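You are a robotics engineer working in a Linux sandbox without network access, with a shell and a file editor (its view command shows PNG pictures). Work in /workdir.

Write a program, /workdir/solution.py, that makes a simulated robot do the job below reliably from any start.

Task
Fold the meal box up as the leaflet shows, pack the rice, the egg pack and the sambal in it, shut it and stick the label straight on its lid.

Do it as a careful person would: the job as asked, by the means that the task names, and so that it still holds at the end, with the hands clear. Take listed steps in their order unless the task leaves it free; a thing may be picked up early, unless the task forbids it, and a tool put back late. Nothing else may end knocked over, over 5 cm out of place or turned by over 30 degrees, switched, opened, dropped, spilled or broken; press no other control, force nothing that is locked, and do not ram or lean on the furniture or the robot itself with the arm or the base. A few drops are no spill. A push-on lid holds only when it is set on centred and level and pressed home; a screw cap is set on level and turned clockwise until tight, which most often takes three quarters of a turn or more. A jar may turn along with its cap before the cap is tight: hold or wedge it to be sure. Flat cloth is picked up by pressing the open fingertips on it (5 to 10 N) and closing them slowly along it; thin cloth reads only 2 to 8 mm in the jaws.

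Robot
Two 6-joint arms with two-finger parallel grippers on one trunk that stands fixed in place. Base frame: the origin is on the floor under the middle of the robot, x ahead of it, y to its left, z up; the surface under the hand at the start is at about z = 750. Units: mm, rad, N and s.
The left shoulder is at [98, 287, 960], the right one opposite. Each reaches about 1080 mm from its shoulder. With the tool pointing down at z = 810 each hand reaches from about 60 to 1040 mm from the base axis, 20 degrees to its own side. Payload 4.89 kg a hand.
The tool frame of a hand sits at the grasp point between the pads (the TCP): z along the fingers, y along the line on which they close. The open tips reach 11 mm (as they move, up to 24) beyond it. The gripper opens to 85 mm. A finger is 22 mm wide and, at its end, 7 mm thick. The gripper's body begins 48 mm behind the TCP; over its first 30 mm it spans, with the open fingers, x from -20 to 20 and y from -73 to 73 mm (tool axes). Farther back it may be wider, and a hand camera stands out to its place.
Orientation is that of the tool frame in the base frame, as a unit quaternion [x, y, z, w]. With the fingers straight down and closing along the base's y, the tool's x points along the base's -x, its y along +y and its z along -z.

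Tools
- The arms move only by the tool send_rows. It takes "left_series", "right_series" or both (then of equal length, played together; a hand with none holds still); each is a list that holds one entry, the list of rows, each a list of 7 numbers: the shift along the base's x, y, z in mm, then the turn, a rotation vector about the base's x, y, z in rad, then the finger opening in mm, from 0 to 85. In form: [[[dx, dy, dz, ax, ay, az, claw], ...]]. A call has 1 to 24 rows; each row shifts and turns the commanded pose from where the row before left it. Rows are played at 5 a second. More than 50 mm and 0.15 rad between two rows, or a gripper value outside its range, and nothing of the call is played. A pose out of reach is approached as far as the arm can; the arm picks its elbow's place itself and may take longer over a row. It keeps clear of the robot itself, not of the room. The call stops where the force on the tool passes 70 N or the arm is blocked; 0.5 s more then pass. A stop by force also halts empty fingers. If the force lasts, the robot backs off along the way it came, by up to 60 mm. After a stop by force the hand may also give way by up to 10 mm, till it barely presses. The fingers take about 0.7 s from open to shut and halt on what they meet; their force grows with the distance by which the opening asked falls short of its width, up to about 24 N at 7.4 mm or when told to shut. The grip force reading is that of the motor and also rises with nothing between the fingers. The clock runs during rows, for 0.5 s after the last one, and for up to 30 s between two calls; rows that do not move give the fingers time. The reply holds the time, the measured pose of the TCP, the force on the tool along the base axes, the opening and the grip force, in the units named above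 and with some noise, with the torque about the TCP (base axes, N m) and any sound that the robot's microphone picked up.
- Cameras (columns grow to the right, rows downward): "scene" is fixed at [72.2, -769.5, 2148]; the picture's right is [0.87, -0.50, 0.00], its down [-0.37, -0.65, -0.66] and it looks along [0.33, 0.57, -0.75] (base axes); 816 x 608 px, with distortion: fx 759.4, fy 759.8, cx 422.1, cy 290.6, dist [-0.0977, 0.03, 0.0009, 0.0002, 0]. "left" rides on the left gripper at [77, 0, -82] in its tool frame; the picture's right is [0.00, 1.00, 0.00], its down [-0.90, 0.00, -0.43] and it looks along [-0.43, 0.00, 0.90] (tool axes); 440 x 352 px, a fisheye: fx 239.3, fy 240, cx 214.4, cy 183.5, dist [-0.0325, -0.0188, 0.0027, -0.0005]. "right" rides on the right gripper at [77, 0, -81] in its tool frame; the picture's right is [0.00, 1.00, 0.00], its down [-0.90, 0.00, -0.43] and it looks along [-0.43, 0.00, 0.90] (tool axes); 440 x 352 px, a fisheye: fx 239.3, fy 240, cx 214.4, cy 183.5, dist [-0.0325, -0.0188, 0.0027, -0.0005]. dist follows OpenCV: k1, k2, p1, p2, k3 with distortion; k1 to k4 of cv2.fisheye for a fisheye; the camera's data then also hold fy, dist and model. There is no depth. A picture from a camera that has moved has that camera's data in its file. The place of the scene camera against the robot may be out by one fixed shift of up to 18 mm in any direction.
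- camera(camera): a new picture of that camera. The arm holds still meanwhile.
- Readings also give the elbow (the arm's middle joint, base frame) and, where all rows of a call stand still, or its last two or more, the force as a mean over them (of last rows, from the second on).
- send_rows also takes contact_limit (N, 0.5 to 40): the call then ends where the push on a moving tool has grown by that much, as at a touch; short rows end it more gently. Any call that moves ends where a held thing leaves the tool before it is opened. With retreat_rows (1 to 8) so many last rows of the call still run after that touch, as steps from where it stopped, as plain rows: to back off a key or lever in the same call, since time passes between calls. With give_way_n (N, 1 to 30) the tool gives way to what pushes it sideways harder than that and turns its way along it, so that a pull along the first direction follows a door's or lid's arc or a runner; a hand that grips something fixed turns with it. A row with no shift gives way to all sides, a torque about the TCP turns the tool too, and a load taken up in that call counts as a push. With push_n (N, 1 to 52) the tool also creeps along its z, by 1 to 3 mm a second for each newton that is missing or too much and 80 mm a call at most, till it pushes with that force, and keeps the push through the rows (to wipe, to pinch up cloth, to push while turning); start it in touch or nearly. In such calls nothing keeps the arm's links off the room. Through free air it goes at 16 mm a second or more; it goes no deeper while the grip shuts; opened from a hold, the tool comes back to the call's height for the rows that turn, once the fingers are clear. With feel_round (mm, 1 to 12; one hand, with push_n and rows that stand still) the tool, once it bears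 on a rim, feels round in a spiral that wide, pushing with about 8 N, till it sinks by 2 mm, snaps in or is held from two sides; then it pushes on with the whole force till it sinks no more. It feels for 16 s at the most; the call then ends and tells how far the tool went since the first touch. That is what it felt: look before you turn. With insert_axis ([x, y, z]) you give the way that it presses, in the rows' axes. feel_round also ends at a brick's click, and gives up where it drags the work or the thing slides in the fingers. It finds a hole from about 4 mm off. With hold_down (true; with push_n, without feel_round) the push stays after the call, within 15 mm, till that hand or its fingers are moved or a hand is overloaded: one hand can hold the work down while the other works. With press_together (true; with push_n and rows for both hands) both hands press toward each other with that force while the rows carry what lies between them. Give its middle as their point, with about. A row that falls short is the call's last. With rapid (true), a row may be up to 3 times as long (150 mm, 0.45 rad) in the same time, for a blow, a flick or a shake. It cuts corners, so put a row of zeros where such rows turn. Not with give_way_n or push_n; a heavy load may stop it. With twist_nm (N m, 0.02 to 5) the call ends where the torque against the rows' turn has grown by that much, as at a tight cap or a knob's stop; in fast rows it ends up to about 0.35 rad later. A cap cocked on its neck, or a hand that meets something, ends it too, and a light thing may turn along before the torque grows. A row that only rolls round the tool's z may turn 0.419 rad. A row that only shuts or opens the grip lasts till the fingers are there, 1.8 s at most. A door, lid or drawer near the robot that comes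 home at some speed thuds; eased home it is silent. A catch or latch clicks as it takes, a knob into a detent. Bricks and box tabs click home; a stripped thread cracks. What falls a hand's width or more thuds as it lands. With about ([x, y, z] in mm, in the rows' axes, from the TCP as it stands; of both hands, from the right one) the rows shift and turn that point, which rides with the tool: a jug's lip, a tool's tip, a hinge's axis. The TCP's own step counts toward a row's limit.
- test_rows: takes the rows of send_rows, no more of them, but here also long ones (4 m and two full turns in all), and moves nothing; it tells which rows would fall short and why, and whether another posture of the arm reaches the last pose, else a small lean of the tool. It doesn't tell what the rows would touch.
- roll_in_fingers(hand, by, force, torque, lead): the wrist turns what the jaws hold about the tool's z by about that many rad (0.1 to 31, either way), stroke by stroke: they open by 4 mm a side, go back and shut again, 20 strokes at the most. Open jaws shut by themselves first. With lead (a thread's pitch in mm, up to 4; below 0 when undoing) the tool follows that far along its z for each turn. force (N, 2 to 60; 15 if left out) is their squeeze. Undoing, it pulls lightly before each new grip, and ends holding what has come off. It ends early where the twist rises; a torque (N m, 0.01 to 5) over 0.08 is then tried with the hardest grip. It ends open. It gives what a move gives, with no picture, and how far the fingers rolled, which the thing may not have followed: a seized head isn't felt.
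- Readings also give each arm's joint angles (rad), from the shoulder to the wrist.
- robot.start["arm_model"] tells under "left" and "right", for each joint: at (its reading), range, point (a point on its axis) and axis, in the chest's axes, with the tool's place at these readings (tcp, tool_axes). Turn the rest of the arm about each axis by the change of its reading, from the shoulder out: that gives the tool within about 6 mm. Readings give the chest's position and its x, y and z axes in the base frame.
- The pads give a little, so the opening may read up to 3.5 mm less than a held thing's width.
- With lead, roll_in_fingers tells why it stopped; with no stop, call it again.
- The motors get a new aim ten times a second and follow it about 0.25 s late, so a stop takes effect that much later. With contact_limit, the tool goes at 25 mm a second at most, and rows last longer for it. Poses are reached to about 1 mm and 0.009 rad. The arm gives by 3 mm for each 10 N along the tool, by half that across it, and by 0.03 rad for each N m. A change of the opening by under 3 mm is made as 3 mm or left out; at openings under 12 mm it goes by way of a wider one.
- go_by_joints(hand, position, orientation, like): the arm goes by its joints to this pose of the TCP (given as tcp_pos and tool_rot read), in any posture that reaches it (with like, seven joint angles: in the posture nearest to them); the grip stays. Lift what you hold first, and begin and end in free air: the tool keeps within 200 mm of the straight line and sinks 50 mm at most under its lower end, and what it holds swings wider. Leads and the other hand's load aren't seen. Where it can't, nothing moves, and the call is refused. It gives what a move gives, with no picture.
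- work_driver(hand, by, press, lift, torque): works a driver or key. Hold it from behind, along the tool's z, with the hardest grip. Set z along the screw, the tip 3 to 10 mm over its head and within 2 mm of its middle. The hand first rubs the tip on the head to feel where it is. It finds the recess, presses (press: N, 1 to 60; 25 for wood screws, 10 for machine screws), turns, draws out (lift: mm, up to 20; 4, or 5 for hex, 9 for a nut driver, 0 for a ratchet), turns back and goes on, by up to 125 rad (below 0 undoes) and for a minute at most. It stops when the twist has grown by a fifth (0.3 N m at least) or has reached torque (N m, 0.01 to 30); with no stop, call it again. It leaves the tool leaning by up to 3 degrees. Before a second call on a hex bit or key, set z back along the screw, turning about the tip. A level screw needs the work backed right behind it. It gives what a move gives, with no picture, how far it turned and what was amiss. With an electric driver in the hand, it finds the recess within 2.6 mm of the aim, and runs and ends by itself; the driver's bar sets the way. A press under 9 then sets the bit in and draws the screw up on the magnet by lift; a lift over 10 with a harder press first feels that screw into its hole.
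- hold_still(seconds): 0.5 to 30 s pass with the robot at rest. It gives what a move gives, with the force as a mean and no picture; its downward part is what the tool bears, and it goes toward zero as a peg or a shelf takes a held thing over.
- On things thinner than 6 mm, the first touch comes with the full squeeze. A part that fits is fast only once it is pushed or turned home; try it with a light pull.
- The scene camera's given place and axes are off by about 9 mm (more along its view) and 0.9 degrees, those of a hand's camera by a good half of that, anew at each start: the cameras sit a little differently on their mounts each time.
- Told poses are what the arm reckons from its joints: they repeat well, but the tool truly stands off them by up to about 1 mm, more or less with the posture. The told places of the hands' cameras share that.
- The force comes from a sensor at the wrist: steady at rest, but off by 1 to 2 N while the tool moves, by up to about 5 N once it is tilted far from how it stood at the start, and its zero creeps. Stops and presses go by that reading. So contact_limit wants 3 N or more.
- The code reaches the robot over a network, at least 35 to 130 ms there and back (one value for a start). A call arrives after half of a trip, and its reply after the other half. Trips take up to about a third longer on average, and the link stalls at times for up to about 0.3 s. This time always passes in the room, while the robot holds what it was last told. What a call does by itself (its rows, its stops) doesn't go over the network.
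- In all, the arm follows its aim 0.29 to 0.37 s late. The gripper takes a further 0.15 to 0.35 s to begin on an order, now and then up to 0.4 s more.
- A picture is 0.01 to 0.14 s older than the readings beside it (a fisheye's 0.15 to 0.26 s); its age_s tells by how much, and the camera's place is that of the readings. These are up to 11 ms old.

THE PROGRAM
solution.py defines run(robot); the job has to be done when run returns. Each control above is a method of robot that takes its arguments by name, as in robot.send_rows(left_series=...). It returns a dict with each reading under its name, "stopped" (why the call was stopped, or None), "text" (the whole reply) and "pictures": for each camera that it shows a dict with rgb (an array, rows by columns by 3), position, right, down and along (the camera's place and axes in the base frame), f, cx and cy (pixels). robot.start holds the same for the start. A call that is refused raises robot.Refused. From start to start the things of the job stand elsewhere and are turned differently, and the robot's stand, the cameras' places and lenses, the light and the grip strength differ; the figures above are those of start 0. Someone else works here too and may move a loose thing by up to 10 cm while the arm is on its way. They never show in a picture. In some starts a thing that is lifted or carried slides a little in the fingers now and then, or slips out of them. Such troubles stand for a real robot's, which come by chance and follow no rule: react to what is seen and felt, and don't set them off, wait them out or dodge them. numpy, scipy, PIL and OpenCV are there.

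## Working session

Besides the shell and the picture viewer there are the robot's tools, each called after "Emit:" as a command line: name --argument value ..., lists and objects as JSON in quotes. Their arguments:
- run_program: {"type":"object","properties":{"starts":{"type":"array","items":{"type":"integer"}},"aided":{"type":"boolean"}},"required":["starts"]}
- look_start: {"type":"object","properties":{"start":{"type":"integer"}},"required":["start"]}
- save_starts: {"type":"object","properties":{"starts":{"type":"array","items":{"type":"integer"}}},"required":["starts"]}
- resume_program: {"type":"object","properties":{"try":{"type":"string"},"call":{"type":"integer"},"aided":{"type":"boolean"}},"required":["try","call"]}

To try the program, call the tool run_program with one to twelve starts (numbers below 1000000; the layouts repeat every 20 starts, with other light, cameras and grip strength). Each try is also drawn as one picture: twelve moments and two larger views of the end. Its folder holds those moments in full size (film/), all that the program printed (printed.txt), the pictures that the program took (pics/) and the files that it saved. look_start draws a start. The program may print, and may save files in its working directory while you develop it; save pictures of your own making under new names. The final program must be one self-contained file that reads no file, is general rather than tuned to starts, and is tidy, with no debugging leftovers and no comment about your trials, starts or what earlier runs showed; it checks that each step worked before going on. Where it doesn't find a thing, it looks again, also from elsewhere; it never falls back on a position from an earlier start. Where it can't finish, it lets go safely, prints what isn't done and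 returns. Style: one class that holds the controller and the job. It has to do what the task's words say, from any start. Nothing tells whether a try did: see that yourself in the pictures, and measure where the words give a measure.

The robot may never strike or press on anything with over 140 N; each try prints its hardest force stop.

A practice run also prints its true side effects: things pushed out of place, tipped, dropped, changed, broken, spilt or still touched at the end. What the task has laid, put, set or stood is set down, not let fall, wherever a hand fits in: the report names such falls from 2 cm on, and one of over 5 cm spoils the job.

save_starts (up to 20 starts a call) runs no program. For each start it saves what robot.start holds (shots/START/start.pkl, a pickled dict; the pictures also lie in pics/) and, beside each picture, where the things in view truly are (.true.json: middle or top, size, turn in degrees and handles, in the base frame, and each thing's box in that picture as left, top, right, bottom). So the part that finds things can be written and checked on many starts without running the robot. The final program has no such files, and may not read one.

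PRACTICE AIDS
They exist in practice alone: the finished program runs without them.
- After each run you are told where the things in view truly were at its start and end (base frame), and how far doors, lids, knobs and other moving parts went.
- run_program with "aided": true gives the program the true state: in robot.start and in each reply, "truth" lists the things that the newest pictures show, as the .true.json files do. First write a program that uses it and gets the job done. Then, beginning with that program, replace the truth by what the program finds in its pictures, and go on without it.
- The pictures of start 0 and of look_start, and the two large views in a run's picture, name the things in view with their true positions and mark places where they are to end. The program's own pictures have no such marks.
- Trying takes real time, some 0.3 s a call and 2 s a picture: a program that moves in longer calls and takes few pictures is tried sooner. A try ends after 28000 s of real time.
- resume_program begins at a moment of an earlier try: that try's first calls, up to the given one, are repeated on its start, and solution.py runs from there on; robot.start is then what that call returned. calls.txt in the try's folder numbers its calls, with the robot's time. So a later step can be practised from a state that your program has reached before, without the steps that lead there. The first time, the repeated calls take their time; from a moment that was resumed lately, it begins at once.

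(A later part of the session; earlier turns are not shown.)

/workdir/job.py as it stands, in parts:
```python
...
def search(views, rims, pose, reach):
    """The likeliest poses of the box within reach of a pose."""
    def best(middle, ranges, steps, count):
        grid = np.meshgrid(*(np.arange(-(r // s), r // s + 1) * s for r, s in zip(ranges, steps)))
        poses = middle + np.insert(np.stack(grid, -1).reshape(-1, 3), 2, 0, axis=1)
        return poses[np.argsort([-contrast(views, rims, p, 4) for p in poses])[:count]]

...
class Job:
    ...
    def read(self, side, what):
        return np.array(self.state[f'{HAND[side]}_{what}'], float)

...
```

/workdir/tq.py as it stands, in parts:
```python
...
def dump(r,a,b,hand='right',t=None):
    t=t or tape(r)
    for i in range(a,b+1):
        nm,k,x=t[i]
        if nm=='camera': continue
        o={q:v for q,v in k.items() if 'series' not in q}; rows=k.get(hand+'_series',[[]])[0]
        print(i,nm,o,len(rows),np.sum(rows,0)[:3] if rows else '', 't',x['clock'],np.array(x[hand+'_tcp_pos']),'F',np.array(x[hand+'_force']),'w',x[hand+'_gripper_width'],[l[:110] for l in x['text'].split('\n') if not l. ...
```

Emit:
resume_program --try "063_start25" --call 346 --aided true

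```text
start 25: the program ran to its end; ended at 846 s after 183 calls; force stops 0; side effects: none; picture: runs/070_start25/film.png
truly, at the start (base frame, mm): meal box middle [585.0, 34.0, 751.0], turned -77.0 degrees; rice middle [791.0, 365.0, 768.0], turned 69.0 degrees; meal box inside top [589.0, 35.0, 753.0], turned -77.0 degrees; egg pack middle [712.0, 396.0, 768.0], turned 69.0 degrees; sambal middle [637.0, 425.0, 767.0], turned 69.0 degrees; label middle [692.0, -321.0, 825.0], turned -104.0 degrees; meal box right front ear middle [521.0, -107.0, 751.0], turned to -0.0 degrees (shut 90.0, open 0.0); meal box right outer wall middle [617.0, -97.0, 751.0], turned to -0.0 degrees (shut 90.0, open 0.0); meal box front wall middle [491.0, 11.0, 751.0], turned to 0.0 degrees (shut 90.0, open 0.0); meal box right wall top middle [626.0, -136.0, 751.0], turned to 0.0 degrees (shut 90.0, open 0.0); meal box right inner wall middle [635.0, -174.0, 751.0], turned to 0.0 degrees (shut 90.0, open 0.0); meal box right back ear middle [707.0, -62.0, 751.0], turned to 0.0 degrees (shut 90.0, open 0.0); meal box back wall middle [680.0, 57.0, 751.0], turned to -0.0 degrees (shut 90.0, open 0.0); meal box left inner wall middle [535.0, 242.0, 751.0], turned to 0.0 degrees (shut 90.0, open 0.0); meal board middle [707.0, 398.0, 765.0], turned 69.0 degrees; meal box left wall top middle [544.0, 204.0, 751.0], turned to 0.0 degrees (shut 90.0, open 0.0)
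truly, at the end (base frame, mm): label middle [605.0, -57.0, 824.0], turned -90.0 degrees; meal box right wall top middle [604.0, -131.0, 824.0], turned to 92.7 degrees (shut 90.0, open 0.0); meal box left wall top middle [602.0, 59.0, 824.0], turned to 92.0 degrees (shut 90.0, open 0.0); meal box right outer wall middle [604.0, -135.0, 788.0], turned to 89.6 degrees (shut 90.0, open 0.0); label feeder middle [728.0, -330.0, 787.0], turned -104.0 degrees; meal box right lid wing middle [606.0, -124.0, 795.0], turned to 89.2 degrees (shut 90.0, open 0.0); meal box left outer wall middle [602.0, 62.0, 788.0], turned to 89.6 degrees (shut 90.0, open 0.0); meal box left lid wing middle [604.0, 51.0, 795.0], turned to 89.2 degrees (shut 90.0, open 0.0); meal box right inner wall middle [604.0, -128.0, 788.0], turned to 86.8 degrees (shut 90.0, open 0.0); meal box left inner wall middle [602.0, 55.0, 788.0], turned to 87.5 degrees (shut 90.0, open 0.0); meal box lid middle [603.0, -36.0, 822.0], turned to 91.5 degrees (shut 90.0, open 0.0); meal box front wall middle [542.0, -37.0, 788.0], turned to 89.4 degrees (shut 90.0, open 0.0); meal box tuck flap middle [545.0, -37.0, 787.0], turned to 88.1 degrees (shut 90.0, open 0.0); meal box back wall middle [663.0, -36.0, 788.0], turned to 90.8 degrees (shut 90.0, open 0.0); meal board middle [707.0, 398.0, 765.0], turned 69.0 degrees
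truly, parts that move: meal box right front ear turns from 90 (shut) to 0 (open) degrees: -0 at the start, -0 to 89.5 on the way, 89.5 at the end; meal box right outer wall turns from 90 (shut) to 0 (open) degrees: -0 at the start, -0 to 90.3 on the way, 89.6 at the end; meal box front wall turns from 90 (shut) to 0 (open) degrees: 0 at the start, 0 to 89.5 on the way, 89.4 at the end; meal box right wall top turns from 90 (shut) to 0 (open) degrees: 0 at the start, 0 to 93.2 on the way, 92.7 at the end; meal box right inner wall turns from 90 (shut) to 0 (open) degrees: 0 at the start, 0 to 86.8 on the way, 86.8 at the end; meal box right back ear turns from 90 (shut) to 0 (open) degrees: 0 at the start, 0 to 89.5 on the way, 89.5 at the end; meal box back wall turns from 90 (shut) to 0 (open) degrees: -0 at the start, -0 to 91 on the way, 90.8 at the end; meal box left inner wall turns from 90 (shut) to 0 (open) degrees: 0 at the start, 0 to 87.5 on the way, 87.5 at the end
Trouble (pack the sambal): the sambal is not held well
Trouble (pack the sambal): the sambal does not show in the box
Trouble (sambal): the sambal is not to be seen
The sambal was set down in the box and shows nowhere else.
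The label lies 1 mm and 1.1 degrees from its place.
The box is packed, shut and labelled.
last: end real 467
```

```bash
cd /workdir; cat runs/070_start25/log.txt | cut -c1-260
```

```text
aborted the sambal is not held well #346 t=546 L0.39/1 |l [-39.5 -6.2 108.3] F[0 1 0] w0 | samb[529. 172. 759. -129. 180.]
tuck held #363 t=585 L0.88/1 L0.59/2 <samb None> <samb err[-4. 5.7] 0.0> GB=92/89 L0.77/2 |l [-13.5 240.8 230.1] F[-1 1 -2] w85 |r [79.1 0.5 215.2] F[-1 -1 1] w3 | lid=2 box[0.9 -0.3 -0.1 6.] rice[20.7 50.7 17. -0.1 6.] egg [25. -53.7 17. -0.1 6.]
slid #369 t=593 L0.93/12 |l [-21.1 241.6 229.7] F[0 0 -1] w85 |r [-22.2 -237.4 230.1] F[0 -1 1] w85 | box[0.9 1.2 -0.2 0.] rice[19. 52.2 13. -0.2 0.] egg [22.7 -52.8 13. -0.2 0.] at[601.1 -42.2 750.7 0.2]
Fsambal #372 t=597 <samb err[-3.3 1.4] 0.0> |l [-76.4 219.9 80.6] F[0 -1 0] w65 | 
Fsambal #374 t=598 <samb err[-3.1 1.4] 0.0> |l [-75.8 215.2 40.2] F[0 -1 0] w65 | 
at sambal #375 t=600 |l [-75.4 215.2 10.6] F[0 0 1] w65 | 
gripped #376 t=603 |l [-75.3 215.2 4.4] F[0 1 3] w44 | samb[529. 171. 759. -129. 180.]
placed #381 t=613 L0.79/2 |l [-29.7 -5.9 7.5] F[-1 -1 0] w44 | lid=4 box[1.2 -0.8 -0.3 0.] samb[-25.9 -5.7 13. -107.3 180.]
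packed #383 t=618 |l [-40. 0. 190.2] F[0 1 0] w85 | 
aborted the sambal does not show in the box #386 t=619 L0.97/1 <samb None> |l [-25.1 -0.4 230.] F[1 0 -1] w85 | 
aborted the sambal is not to be seen #402 t=642 L0.99/2 L0.98/2 <samb None> <samb None> <samb None> <samb None> |l [26.4 470.7 289.] F[-1 -1 0] w85 |r [-10.2 -239.1 230.4] F[0 -2 1] w85 | 
done pack the sambal #405 t=645 L0.98/2 | 
held #411 t=656 L0.90/1 |l [-11.8 240.4 230.] F[0 0 -2] w85 |r [65.7 -0.2 219.1] F[0 -2 8] w3 | lid=2
wing #415 t=663 L0.94/2 |l [32.5 56.8 134.2] F[-2 2 -5] w0 | Lwing=151 F=89 box[-0.7 0.4 -0.1 1.]
done fold the left wing #422 t=676 L0.99/1 GLwing=90/86 | Lwing=86
held #428 t=684 L0.93/2e[-0.1 2.6 0.4] |l [65.3 1.3 218.9] F[-1 0 8] w3 |r [-7.5 -238.4 230.3] F[0 -1 1] w85 | box[-0.1 2.6 0.4 1.]
wing #432 t=692 L0.84/2 |r [31.9 -56.3 134.8] F[-1 -3 3] w0 | Rwing=149 box[-0.7 1. -0.7 1.]
done fold the right wing #439 t=705 L0.98/1 GRwing=85/85 | Rwing=85 box[0.8 1.3 -0.5 0.]
held #444 t=712 L0.87/0 |l [-10.8 239.5 230.8] F[0 1 -2] w85 |r [0.4 -101.7 73.] F[-4 -2 20] w41 | lid=4
held #452 t=723 L0.88/1 L0.89/0 |l [65.2 -0.4 218.5] F[0 0 9] w3 |r [1.1 -103.5 72.5] F[0 -2 19] w42 | lid=0
tuck #455 t=726 L0.93/0 |l [46.1 0.6 196.2] F[0 6 7] w3 | tuck=83 B=86
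done fold the tuck flap #463 t=740 L0.99/2 | tuck=46
held #468 t=747 L0.89/1 |l [-9.8 240.6 230.] F[0 0 -1] w85 | lid=4 B=89
lid #474 t=752 L0.94/1 L0.86/1 |l [25.5 15.2 194.4] F[0 1 3] w50 | tuck=72 lid=12 box[-0.8 0.4 -0.2 0.]
lid #475 t=754 |l [34.3 14.8 165.7] F[-2 0 4] w43 | tuck=115 lid=9 Ltop=92
lid #476 t=757 |l [-27.8 15.7 97.6] F[-1 1 2] w44 | tuck=118 Rwing=89 lid=62 Lwing=89
lid #478 t=759 |l [-55.7 15.3 76.3] F[0 1 2] w42 | tuck=91 lid=88
lid pressed #479 t=762 |l [-54. 15.2 70.4] F[2 2 10] w42 | tuck=88 lid=91
done shut the lid #484 t=767 L0.96/2 Glid=90/91 | box[0.8 0.8 -0.3 0.]
Flabel #490 t=776 <labe err[-1. 1.8] 0.9> <labe err[0.1 1.4] 0.2> <labe err[0.3 0.6] 0.3> |l [-8.1 240.3 229.7] F[1 1 -1] w85 |r [86. -298.9 134.] F[2 -1 0] w85 | 
scooped #493 t=781 <labe err[0.9 0.9] -2.8> |r [57.8 -308.2 91.2] F[0 -2 0] w36 | labe[694. -321. 832. -104. 0.]
pinched #495 t=784 |r [56.1 -307.1 94.] F[0 -1 0] w0 | labe[696. -321. 839. -104. 0.]
twisted #496 t=787 |r [55.8 -305.3 102.6] F[0 -1 -1] w0 | labe[696. -321. 844. -105. 12.]
peeled #498 t=791 |r [74.8 -312.8 199.8] F[0 -1 0] w0 | labe[697. -324. 916. -100. 69.]
over lid [-12.5 -1.1 4.8] #502 t=795 L0.84/1 <hang err[-12.2 -2.9] -2.6> |l [50.5 20.5 190.4] F[-1 1 -2] w85 |r [-21.8 -56. 150.] F[1 -1 1] w0 | B=91 labe[-0.1 -22.1 122. -82.6 49.]
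corrected [-3.5 -1. 1.8] [-8.1 1.7 3.4] #504 t=797 <hang err[-11.9 -1.2] -2.0> |r [-18.7 -53.5 150.1] F[0 -2 0] w0 | labe[3.9 -20.2 122. -84.6 49.]
laid #505 t=802 |r [-30.1 -53.4 89.7] F[1 -1 1] w0 | labe[1.9 -19.2 85. -90.6 5.]
out #509 t=811 |l [15.6 -20. 76.8] F[0 0 8] w24 |r [-55.4 -52.9 99.6] F[1 -1 1] w8 | labe[1.9 -20.2 76. -90.6 2.]
labelled [0.5 -0.8 -1.1] #526 t=842 L0.93/5 <labe err[-2.7 -0.] -0.1> |l [19.8 -25.5 186.1] F[0 0 0] w85 |r [-11.2 -244.8 229.6] F[1 -1 1] w85 | labe[3.3 -20.9 74. -91. 2.]
done stick the label on #529 t=846 L0.98/1 | 
end #529 t=846 |l [-11.1 241.1 231.] F[0 0 -1] w85 |r [-8.9 -238.9 229.6] F[2 -1 0] w85 | 
```

```bash
cd /workdir; awk 'length>130 && $0 !~ /self.note/ {print NR": "$0}' job.py; awk 'length>120 && length<=130' job.py | wc -l; which black ruff flake8 pyflakes pycodestyle; python -c "import pyflakes" 
```

```text
52: # working hand, its outline, the other hand's outline, its poses nearest to the shoulder (fingertip, lean sideways, lean toward the robot)
54:           'left side': (LEFT, EDGE_FINGER, BODY, [((0, 255, 8), 22, 0)]), 'right side': (RIGHT, SIDE_HAND, BODY, [((0, 255, 8), 22, 0)]),
157:                 ('wing', 'lid', 86.9, [(134.4, 87), (142.4, 110), (157.8, 129.4), (184, 148.6), (198, 150.4), (220, 150.4), (243.7, 87)]),
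160:                 ('inner', hand + ' top', 178.2, both_ends([(57.4, 178.2), (54.4, 248.2), (45, 248.2), (42.5, 251), (20, 251), (17.5, 248.2)]))):
206:     p = ((points - view['position']) @ view['axes'] - PADS - mount[:3]) @ Rot.from_rotvec(mount[3:], degrees=True).as_matrix() + PADS
227:     knots = np.array([(half + 5, 8, 13), (half + 7, 40, 15), (half + 17, 55, 20), (np.interp(opening, [0, 85], [38, 52]), 88, 27)])
247:     view = dict(picture, side=side, hand=hands[side][:2], mount=mount, axes=np.array([picture[k] for k in ('right', 'down', 'along')]).T)
302:             keep = np.min([sample(image, faces[outer] + k * step) for image, k in ((clear, 2.5), (clear, 5), (view['free'], -4))], 0) > 0.7
319:     slope = sum(np.gradient(sample(view['colour'][..., k], line), axis=1) ** 2 for k in range(3)) * np.hanning(len(offsets)) + 1e-12
400:             total, share = (cv2.filter2D(image, -1, np.float32(area / area.sum()), borderType=cv2.BORDER_CONSTANT) for image in (value, seen))
404:     peaks = sorted(map(tuple, np.argwhere((best > darker) & (best == cv2.dilate(best, np.ones((15, 15)))))), key=lambda k: -best[k])
477:         """The rows that take a hand through a list of targets, each of which may name its own step, and the targets after each row."""
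574:         """Finds the box in new pictures; returns how far its edges are from where they were taken to be, or None if it does not show."""
596:             pose = recognise(self.look(side), name, np.array([620, 280 * side, self.box[2] + height]), 330, allowed=self.outside_box)
616:         return max(np.arange(-25, 101, 2.5), key=lambda angle: contrast(self.views, fold({**self.shape, panel: angle}, 40), self.box, 2)
648:         self.feeder, self.feeder_foot = ((np.append(placed([ahead, 0, 0], label), label[3]), (half, 60)) for ahead, half in ((25, 71), (41, 55)))
677:         room = min(gap(outline(hand, side=side), self.box[None], block)[0] for hand, block in ((WING_FINGER, self.board), (WING_HAND, self.feeder)))
698:         cost = (np.maximum(520 - x, 0) / 15) ** 2 + (np.maximum(x - 620, 0) / 30) ** 2 + (np.maximum(abs(y) - 50, 0) / 40) ** 2 + (turn / 7) ** 2
715:         lying = np.vstack([outline(BODY)] + [outline(FLAT_SIDE, side=s) for s in HAND if self.shape.get(HAND[s] + ' outer', 0) < 80])
736:             self.approach(lambda: {RIGHT: [self.at([70, -190, 290], r, 85), self.at([ahead + 5, 0, 290], r, 85)], LEFT: [self.overlook(LEFT)]})
769:         """Presses the pad of the outer finger against a flat flap's cut edge and lifts it along an arc; returns the targets of that way."""
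770:         start = self.at(edge + 9 * outward + [0, 0, 6.3] + 3.3 * r[:, 2], r, opening, across=np.sign(outward @ r[:, 1]) * (opening / 2 + 3.4))
799:         return self.at([HALF_U + x - lead, sideways * side, z], tool(-90 * side, left=side * np.interp(sideways, [114, 120], [0, 12]), near=-lean))
862:         path = [(19, 3), (26, 3), (33, 3), (41, 2), (50, 1)] + [(a, 0) for a in (60, 70, 80, 90, 100, 110, 120, 131, 141, 150, 158)]
915:         self.move({LEFT: [front(82), last, self.shifted(last, [0, 0, 50]), self.shifted(last, [0, 250, 90]), self.shifted(first, [0, 90, 10]), first]})
936:             return fingertip(HALF_V + radius * cos(angle) + off * sin(angle), CARD / 2 + radius * sin(angle) - off * cos(angle), lean, opening, 1)
960:                        + [roller(*p) for p in ((62, 22, 24), (72, 22, 24), (85, 25, 24), (100, 29, 30), (115, 35, 38), (130, 40, 46))]
963:             way = [lifter(*p) for p in ((3, 78, -1, 40), (7, 77.5, 0.5, 42), (12, 76.5, 2.5, 45), (20, 74, 4.6, 48), (32, 71, 4.6, 50))]
968:         way += [lifter(angle, radius, 4.6, lean) for angle, radius, lean in ((45, 68, 48), (60, 65, 42), (74, 62, 32), (86, 58, 18), (88, 52, 8))]
973:         way = [astride(*p) for p in ((39, 42), (33, 36), (29, 31), (26, 26), (23, 21), (21, 16), (19, 12), (17, 8), (14, 8), (11, 8))]
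1072:         self.move({LEFT: [(*inside(width + 6, back=30), 10), inside(width + 6, [-20, 0, 95], 30), self.at([-40, 0, 190], tool(), 85)]})
1169:         for way in ([over] + [jaws(contacts(lid, tuck, 0, 49)[1], 0, 50, -1) for lid, tuck in ((0, 46), (4, 58), (7, 70), (7, 82))],
1172:                     [jaws(contacts(lid, 0, along, 0)[0], near, 42, 1) for lid, along, near in ((67, 30, 20), (71, 24, 12), (77, 24, 5), (84, 25, 0), (90, 26, 0))]):
1227:         """How far the label's red band is, in the left picture, from its place on the lid (ahead, left, turn); None if it does not show."""
1273:                 self.move({LEFT: [self.by(LEFT, [0, 0, 8])] + [self.at([u, LABEL_V, LID_TOP + z], tool(), opening) for z in (12, 2)]})
1316:             yield f'fold the {HAND[side]} ears', partial(self.fold_ears, side), {f'{HAND[side]} {end} ear': 50 for end in ('back', 'front')}
38which: no black in (/usr/local/sbin:/usr/local/bin:/usr/sbin:/usr/bin:/sbin:/bin)
which: no ruff in (/usr/local/sbin:/usr/local/bin:/usr/sbin:/usr/bin:/sbin:/bin)
which: no flake8 in (/usr/local/sbin:/usr/local/bin:/usr/sbin:/usr/bin:/sbin:/bin)
which: no pyflakes in (/usr/local/sbin:/usr/local/bin:/usr/sbin:/usr/bin:/sbin:/bin)
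which: no pycodestyle in (/usr/local/sbin:/usr/local/bin:/usr/sbin:/usr/bin:/sbin:/bin)
Traceback (most recent call last):
  File "<string>", line 1, in <module>
    import pyflakes
ModuleNotFoundError: No module named 'pyflakes'
```

```bash
cd /workdir; cp job.py job_070.py; awk 'length>120 && $0 !~ /self.note/ {print NR": "$0}' job.py | awk 'length<=137'
```

```text
4: The box's frame has its origin on the table under the middle of the base, and its axes ahead (toward the lid), left and up.
20: PAD_LINES = [[(-10.8, 42.5, -12), (-10.8, 42.5, 5)], [(-6, 42.5, 11.4), (6, 42.5, 11.4)], [(9.5, 44, 10.1), (9.5, 48, 10.1)]]
126:     return beyond(np.exp(1j * np.radians(poses[:, 3:])) * (points @ [1, 1j]) + poses[:, :2] @ [[1], [1j]], *block).min(1)
149:               'front': ('base', (-HALF_U, 0), both_sides([(-122, 4), (-126, 10), (-133.2, 13), (-133.2, 95), (-HALF_U, 95)])),
191:             + ['front', 'back'] * (len(locked) == 2) + ['lid', 'tuck', 'left wing', 'right wing'] * (shape.get('lid', 0) > 85))
227:     knots = np.array([(half + 5, 8, 13), (half + 7, 40, 15), (half + 17, 55, 20), (np.interp(opening, [0, 85], [38, 52]), 88, 27)])
254:         view[key] = np.clip(0.5 - excess, 0, 1) * ~binary_erosion(binary_fill_holes(binary_closing(excess > 0, iterations=2)))
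258:     view['not cream'] = cv2.morphologyEx(np.clip(abs(warmth - 0.11) / 0.04 - 1.6, 0, 1), cv2.MORPH_OPEN, np.ones((7, 7)))
268:     view['coarse'] = {k: cv2.resize(view['table'] * free, None, fx=1 / k, fy=1 / k, interpolation=cv2.INTER_AREA) for k in (2, 4)}
288:     """Points of the sure parts on a thing's outline in a picture, and the outward steps there (a pixel or a millimetre)."""
291:     cover |= cv2.dilate(paint(view, [face for name in rims if name not in sure for face in pixels[name]]), np.ones((9, 9)))
298:         stretch = np.maximum(view['f'] / np.linalg.norm(placed(points[0], pose) - view['position'], axis=1, keepdims=True), 1)
316:     seen = (rise[best] > 0.45) & (sample(view['free'], edges + 3 * steps) * sample(view['free'], edges - 3 * steps) > 0.9)
319:     slope = sum(np.gradient(sample(view['colour'][..., k], line), axis=1) ** 2 for k in range(3)) * np.hanning(len(offsets)) + 1e-12
351:             step = np.linalg.solve(slopes.T * weights @ slopes + np.eye(len(basis)), slopes.T * weights @ misses - change)
397:         out = np.maximum(abs(z.real) - size[0] / 2, abs(z.imag) - size[1] / 2) if size[0] > size[1] else abs(z) - size[0] / 2
404:     peaks = sorted(map(tuple, np.argwhere((best > darker) & (best == cv2.dilate(best, np.ones((15, 15)))))), key=lambda k: -best[k])
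409:     """The pose of a food, or of the label's red band, on the level of middle and within reach of it; None if it does not show."""
412:         for pose in spots(views[0], outside, darker, middle + [0, 0, np.mean(heights)], reach, size, turns if oblong else [0]):
571:         return track(views, 'table', partial(silhouette, fold(self.shape, 6), firm(self.shape)), guess, spread, reaches)[:2]
662:         track([pad_view(v) for v in views], 'light', pad_edges, np.zeros(4), [0] * 4 + [5, 5, 8, 0, 0, 0] * 2, (24, 12, 6, 3, 3))
695:         grid = np.meshgrid(self.nearest_x + np.arange(0, 171, 10), np.arange(-160, 221, 10), self.box[2], np.arange(-30, 31, 5))
798:         x, z = beside(angle, radius, radius * sin(angle) - np.interp(angle, [30, 90], [28, 22]) * sin(max(angle, 90)), lean)
808:         """Lifts the lid by the cut edge of a wing: a little, so that the pad gets a firm seat under the edge, and then far."""
862:         path = [(19, 3), (26, 3), (33, 3), (41, 2), (50, 1)] + [(a, 0) for a in (60, 70, 80, 90, 100, 110, 120, 131, 141, 150, 158)]
876:                 r = tool(0, left=side * np.interp(angle, [0, 70], [28, 34]), near=np.interp(angle, [0, 90, 150], [19, 8, -6]))
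880:             on_wall = np.array([0, side * 95, height]) + radius * along + (CARD / 2 + finger_reach(-out, r) + short) * out
907:         """Pushes the front and back walls upright, so that the ears lie low enough for a side wall to roll over them."""
926:             return self.at(np.array([0, side * s, z]) + 3.3 * r[:, 2], r, opening, across=finger * side * (opening / 2 + 3.5))
933:             return fingertip(175 + 51 * cos(slope) + 7 * sin(slope), 7 + 51 * sin(slope) - 7 * cos(slope), lean, opening, -1)
952:                 self.move({side: [self.by(side, [0, -side * 77 * (1 - cos(a)), 75 * sin(a)]) for a in (2, *range(5, 58, 4))]})
985:         """Squeezes a rolled side wall together and presses it down, a little harder if its two tabs have not clicked."""
1051:             self.move({LEFT: [self.by(LEFT, [0, 0, 40])] + [inside(0, [-25 - u, 230 - v, z]) for z in (45, 100)]}, step=30)
1085:                 self.move({LEFT: [self.by(LEFT, [0, 0, max(120 - self.tip(LEFT)[2], 0)]), self.shifted(grasp, [0, 0, 110])]})
1115:             return self.at([63, side * 86.9, 135] + radius * along + (CARD / 2 + finger_reach(-out, r) + short) * out, r)
1124:         self.move({side: [wing(a) for a in (130, 110, 90, 70)] + [self.shifted(wing(70), [-20, 70 * side, 20])]}, step=30)
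1158:             return self.at(np.array([point[0], 15, point[1]]) + 3.3 * r[:, 2], r, opening, across=finger * (opening / 2 + 3.3))
1170:                     [jaws(contacts(lid, tuck, 0, 47)[1], -5, 48, -1) for lid, tuck in ((6, 93), (4, 104))] + [astride(4, 116)],
1192:         """Scoops up the label's free third, which bends about a line 15 mm before its middle, and peels from the right corner."""
1247:             p, r, _ = self.at([BAND - 1 - error[0], LABEL_V + 1 - error[1], LID_TOP] + turn @ (corner - [BAND, 0, 0]), turn @ r)
1285:             raise RuntimeError(', '.join(f'the {panel} stands at {angle:.0f} degrees' for panel, angle in short.items()))
1332:         print('Not done: ' + '; '.join(step[0] for step in steps) + '.' if steps else 'The box is packed, shut and labelled.')
```

```bash
cd /workdir; cat > wrap.py <<'E'
import re,ast,sys
LIM=120
def scan(line,stack):
    """yields (index, stack snapshot) for each char outside strings"""
    q=None; out=[]
    for i,ch in enumerate(line):
        if q:
            if ch==q: q=None
            continue
        if ch in '\'"': q=ch; continue
        if ch=='#': break
        if ch in '([{': stack=stack+[i+1]
        elif ch in ')]}': stack=stack[:-1]
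        out.append((i,stack))
    return out,stack
def wrap(line,stack):
    if len(line)<=LIM: return [line]
    pos,_=scan(line,stack); best=None
    for i,st in pos:
        if not st or line[i]!=' ' or not line[:i].strip() or i>LIM: continue
        rest=line[i+1:]
        if rest.startswith('for '): kind=0
        elif line[i-1]==',': kind=1
        elif re.match(r'(\+|-|&|if|else) ',rest): kind=2
        elif re.match(r'(\*|@|/) ',rest): kind=4
        else: continue
        if re.search(r'for \w+(, \w+)*,$',line[:i]): continue
        new=' '*st[-1]+rest
        if len(new)>LIM: continue
        cost=len(st)*10+kind*2+abs(i-len(new))/30+(len(rest)<12)*6
        if best is None or cost<best[0]: best=(cost,[line[:i],new])
    return best[1] if best else [line]
src=open('job.py').read(); out=[]; stack=[]; doc=False
for line in src.split('\n'):
    if '"""' in line or doc or line.lstrip().startswith('#') or 'self.note' in line:
        if line.count('"""')==1: doc=not doc
        out.append(line); continue
    for l in wrap(line,stack):
        out.append(l); _,stack=scan(l,stack)
new='\n'.join(out); assert ast.dump(ast.parse(new))==ast.dump(ast.parse(src))
open('job.py','w').write(new)
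E
python wrap.py; diff job_070.py job.py | grep '^>' | cut -c3-; echo ======; awk 'length>120 && $0 !~ /self.note/ {print NR": "$0}' job.py
```

```text
PAD_LINES = [[(-10.8, 42.5, -12), (-10.8, 42.5, 5)],
             [(-6, 42.5, 11.4), (6, 42.5, 11.4)], [(9.5, 44, 10.1), (9.5, 48, 10.1)]]
          'left side': (LEFT, EDGE_FINGER, BODY, [((0, 255, 8), 22, 0)]),
          'right side': (RIGHT, SIDE_HAND, BODY, [((0, 255, 8), 22, 0)]),
    return beyond(np.exp(1j * np.radians(poses[:, 3:])) * (points @ [1, 1j])
                  + poses[:, :2] @ [[1], [1j]], *block).min(1)
              'front': ('base', (-HALF_U, 0),
                        both_sides([(-122, 4), (-126, 10), (-133.2, 13), (-133.2, 95), (-HALF_U, 95)])),
                ('wing', 'lid', 86.9,
                 [(134.4, 87), (142.4, 110), (157.8, 129.4), (184, 148.6), (198, 150.4), (220, 150.4), (243.7, 87)]),
                ('inner', hand + ' top', 178.2,
                 both_ends([(57.4, 178.2), (54.4, 248.2), (45, 248.2), (42.5, 251), (20, 251), (17.5, 248.2)]))):
            + ['front', 'back'] * (len(locked) == 2)
            + ['lid', 'tuck', 'left wing', 'right wing'] * (shape.get('lid', 0) > 85))
    p = ((points - view['position']) @ view['axes'] - PADS
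         - mount[:3]) @ Rot.from_rotvec(mount[3:], degrees=True).as_matrix() + PADS
    knots = np.array([(half + 5, 8, 13), (half + 7, 40, 15), (half + 17, 55, 20),
                      (np.interp(opening, [0, 85], [38, 52]), 88, 27)])
    view = dict(picture, side=side, hand=hands[side][:2], mount=mount,
                axes=np.array([picture[k] for k in ('right', 'down', 'along')]).T)
        view[key] = np.clip(0.5 - excess, 0,
                            1) * ~binary_erosion(binary_fill_holes(binary_closing(excess > 0, iterations=2)))
    view['not cream'] = cv2.morphologyEx(np.clip(abs(warmth - 0.11) / 0.04 - 1.6, 0, 1),
                                         cv2.MORPH_OPEN, np.ones((7, 7)))
    view['coarse'] = {k: cv2.resize(view['table'] * free, None, fx=1 / k, fy=1 / k, interpolation=cv2.INTER_AREA)
                      for k in (2, 4)}
    cover |= cv2.dilate(paint(view, [face for name in rims if name not in sure for face in pixels[name]]),
                        np.ones((9, 9)))
        stretch = np.maximum(view['f']
                             / np.linalg.norm(placed(points[0], pose) - view['position'], axis=1, keepdims=True), 1)
            keep = np.min([sample(image, faces[outer] + k * step)
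                           for image, k in ((clear, 2.5), (clear, 5), (view['free'], -4))], 0) > 0.7
    seen = (rise[best] > 0.45) & (sample(view['free'], edges + 3 * steps)
                                  * sample(view['free'], edges - 3 * steps) > 0.9)
    slope = sum(np.gradient(sample(view['colour'][..., k], line), axis=1) ** 2
                for k in range(3)) * np.hanning(len(offsets)) + 1e-12
            step = np.linalg.solve(slopes.T * weights @ slopes + np.eye(len(basis)),
                                   slopes.T * weights @ misses - change)
        out = np.maximum(abs(z.real) - size[0] / 2,
                         abs(z.imag) - size[1] / 2) if size[0] > size[1] else abs(z) - size[0] / 2
            total, share = (cv2.filter2D(image, -1, np.float32(area / area.sum()), borderType=cv2.BORDER_CONSTANT)
                            for image in (value, seen))
    peaks = sorted(map(tuple, np.argwhere((best > darker) & (best == cv2.dilate(best, np.ones((15, 15)))))),
                   key=lambda k: -best[k])
        for pose in spots(views[0], outside, darker, middle + [0, 0, np.mean(heights)],
                          reach, size, turns if oblong else [0]):
        return track(views, 'table', partial(silhouette, fold(self.shape, 6), firm(self.shape)),
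                     guess, spread, reaches)[:2]
            pose = recognise(self.look(side), name, np.array([620, 280 * side, self.box[2] + height]),
                             330, allowed=self.outside_box)
        return max(np.arange(-25, 101, 2.5),
                   key=lambda angle: contrast(self.views, fold({**self.shape, panel: angle}, 40), self.box, 2)
        self.feeder, self.feeder_foot = ((np.append(placed([ahead, 0, 0], label), label[3]), (half, 60))
                                         for ahead, half in ((25, 71), (41, 55)))
        track([pad_view(v) for v in views], 'light', pad_edges, np.zeros(4),
              [0] * 4 + [5, 5, 8, 0, 0, 0] * 2, (24, 12, 6, 3, 3))
        room = min(gap(outline(hand, side=side), self.box[None], block)[0]
                   for hand, block in ((WING_FINGER, self.board), (WING_HAND, self.feeder)))
        grid = np.meshgrid(self.nearest_x + np.arange(0, 171, 10),
                           np.arange(-160, 221, 10), self.box[2], np.arange(-30, 31, 5))
        cost = (np.maximum(520 - x, 0) / 15) ** 2 + (np.maximum(x - 620, 0) / 30) ** 2 + (np.maximum(abs(y) - 50, 0)
                                                                                          / 40) ** 2 + (turn / 7) ** 2
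        lying = np.vstack([outline(BODY)]
                          + [outline(FLAT_SIDE, side=s) for s in HAND if self.shape.get(HAND[s] + ' outer', 0) < 80])
            self.approach(lambda: {RIGHT: [self.at([70, -190, 290], r, 85), self.at([ahead + 5, 0, 290], r, 85)],
                                   LEFT: [self.overlook(LEFT)]})
        start = self.at(edge + 9 * outward + [0, 0, 6.3] + 3.3 * r[:, 2], r, opening,
                        across=np.sign(outward @ r[:, 1]) * (opening / 2 + 3.4))
        x, z = beside(angle, radius,
                      radius * sin(angle) - np.interp(angle, [30, 90], [28, 22]) * sin(max(angle, 90)), lean)
        return self.at([HALF_U + x - lead, sideways * side, z],
                       tool(-90 * side, left=side * np.interp(sideways, [114, 120], [0, 12]), near=-lean))
        path = [(19, 3), (26, 3), (33, 3), (41, 2),
                (50, 1)] + [(a, 0) for a in (60, 70, 80, 90, 100, 110, 120, 131, 141, 150, 158)]
                r = tool(0, left=side * np.interp(angle, [0, 70], [28, 34]),
                         near=np.interp(angle, [0, 90, 150], [19, 8, -6]))
            on_wall = np.array([0, side * 95, height]) + radius * along + (CARD / 2 + finger_reach(-out, r)
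                                                                           + short) * out
        self.move({LEFT: [front(82), last, self.shifted(last, [0, 0, 50]),
                          self.shifted(last, [0, 250, 90]), self.shifted(first, [0, 90, 10]), first]})
            return self.at(np.array([0, side * s, z]) + 3.3 * r[:, 2], r,
                           opening, across=finger * side * (opening / 2 + 3.5))
            return fingertip(175 + 51 * cos(slope) + 7 * sin(slope),
                             7 + 51 * sin(slope) - 7 * cos(slope), lean, opening, -1)
            return fingertip(HALF_V + radius * cos(angle) + off * sin(angle),
                             CARD / 2 + radius * sin(angle) - off * cos(angle), lean, opening, 1)
                self.move({side: [self.by(side, [0, -side * 77 * (1 - cos(a)), 75 * sin(a)])
                                  for a in (2, *range(5, 58, 4))]})
                       + [roller(*p) for p in ((62, 22, 24), (72, 22, 24), (85, 25, 24),
                                               (100, 29, 30), (115, 35, 38), (130, 40, 46))]
            way = [lifter(*p) for p in ((3, 78, -1, 40), (7, 77.5, 0.5, 42), (12, 76.5, 2.5, 45),
                                        (20, 74, 4.6, 48), (32, 71, 4.6, 50))]
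        way += [lifter(angle, radius, 4.6, lean)
                for angle, radius, lean in ((45, 68, 48), (60, 65, 42), (74, 62, 32), (86, 58, 18), (88, 52, 8))]
        way = [astride(*p) for p in ((39, 42), (33, 36), (29, 31), (26, 26), (23, 21),
                                     (21, 16), (19, 12), (17, 8), (14, 8), (11, 8))]
            self.move({LEFT: [self.by(LEFT, [0, 0, 40])] + [inside(0, [-25 - u, 230 - v, z]) for z in (45, 100)]},
                      step=30)
        self.move({LEFT: [(*inside(width + 6, back=30), 10), inside(width + 6, [-20, 0, 95], 30),
                          self.at([-40, 0, 190], tool(), 85)]})
                self.move({LEFT: [self.by(LEFT, [0, 0, max(120 - self.tip(LEFT)[2], 0)]),
                                  self.shifted(grasp, [0, 0, 110])]})
            return self.at([63, side * 86.9, 135] + radius * along
                           + (CARD / 2 + finger_reach(-out, r) + short) * out, r)
        self.move({side: [wing(a) for a in (130, 110, 90, 70)] + [self.shifted(wing(70), [-20, 70 * side, 20])]},
                  step=30)
            return self.at(np.array([point[0], 15, point[1]]) + 3.3 * r[:, 2],
                           r, opening, across=finger * (opening / 2 + 3.3))
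        for way in ([over] + [jaws(contacts(lid, tuck, 0, 49)[1], 0, 50, -1)
                              for lid, tuck in ((0, 46), (4, 58), (7, 70), (7, 82))],
                    [jaws(contacts(lid, tuck, 0, 47)[1], -5, 48, -1) for lid, tuck in ((6, 93), (4, 104))]
                    + [astride(4, 116)],
                    [jaws(contacts(lid, 0, along, 0)[0], near, 42, 1)
                     for lid, along, near in ((67, 30, 20), (71, 24, 12), (77, 24, 5), (84, 25, 0), (90, 26, 0))]):
            p, r, _ = self.at([BAND - 1 - error[0], LABEL_V + 1 - error[1], LID_TOP]
                              + turn @ (corner - [BAND, 0, 0]), turn @ r)
                self.move({LEFT: [self.by(LEFT, [0, 0, 8])]
                           + [self.at([u, LABEL_V, LID_TOP + z], tool(), opening) for z in (12, 2)]})
            raise RuntimeError(', '.join(f'the {panel} stands at {angle:.0f} degrees'
                                         for panel, angle in short.items()))
            yield f'fold the {HAND[side]} ears', partial(self.fold_ears, side), {f'{HAND[side]} {end} ear': 50
                                                                                 for end in ('back', 'front')}
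        print('Not done: ' + '; '.join(step[0] for step in steps) + '.'
              if steps else 'The box is packed, shut and labelled.')
======
4: The box's frame has its origin on the table under the middle of the base, and its axes ahead (toward the lid), left and up.
53: # working hand, its outline, the other hand's outline, its poses nearest to the shoulder (fingertip, lean sideways, lean toward the robot)
301:     """Points of the sure parts on a thing's outline in a picture, and the outward steps there (a pixel or a millimetre)."""
431:     """The pose of a food, or of the label's red band, on the level of middle and within reach of it; None if it does not show."""
500:         """The rows that take a hand through a list of targets, each of which may name its own step, and the targets after each row."""
598:         """Finds the box in new pictures; returns how far its edges are from where they were taken to be, or None if it does not show."""
802:         """Presses the pad of the outer finger against a flat flap's cut edge and lifts it along an arc; returns the targets of that way."""
844:         """Lifts the lid by the cut edge of a wing: a little, so that the pad gets a firm seat under the edge, and then far."""
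946:         """Pushes the front and back walls upright, so that the ears lie low enough for a side wall to roll over them."""
1033:         """Squeezes a rolled side wall together and presses it down, a little harder if its two tabs have not clicked."""
1249:         """Scoops up the label's free third, which bends about a line 15 mm before its middle, and peels from the right corner."""
1284:         """How far the label's red band is, in the left picture, from its place on the lid (ahead, left, turn); None if it does not show."""
```

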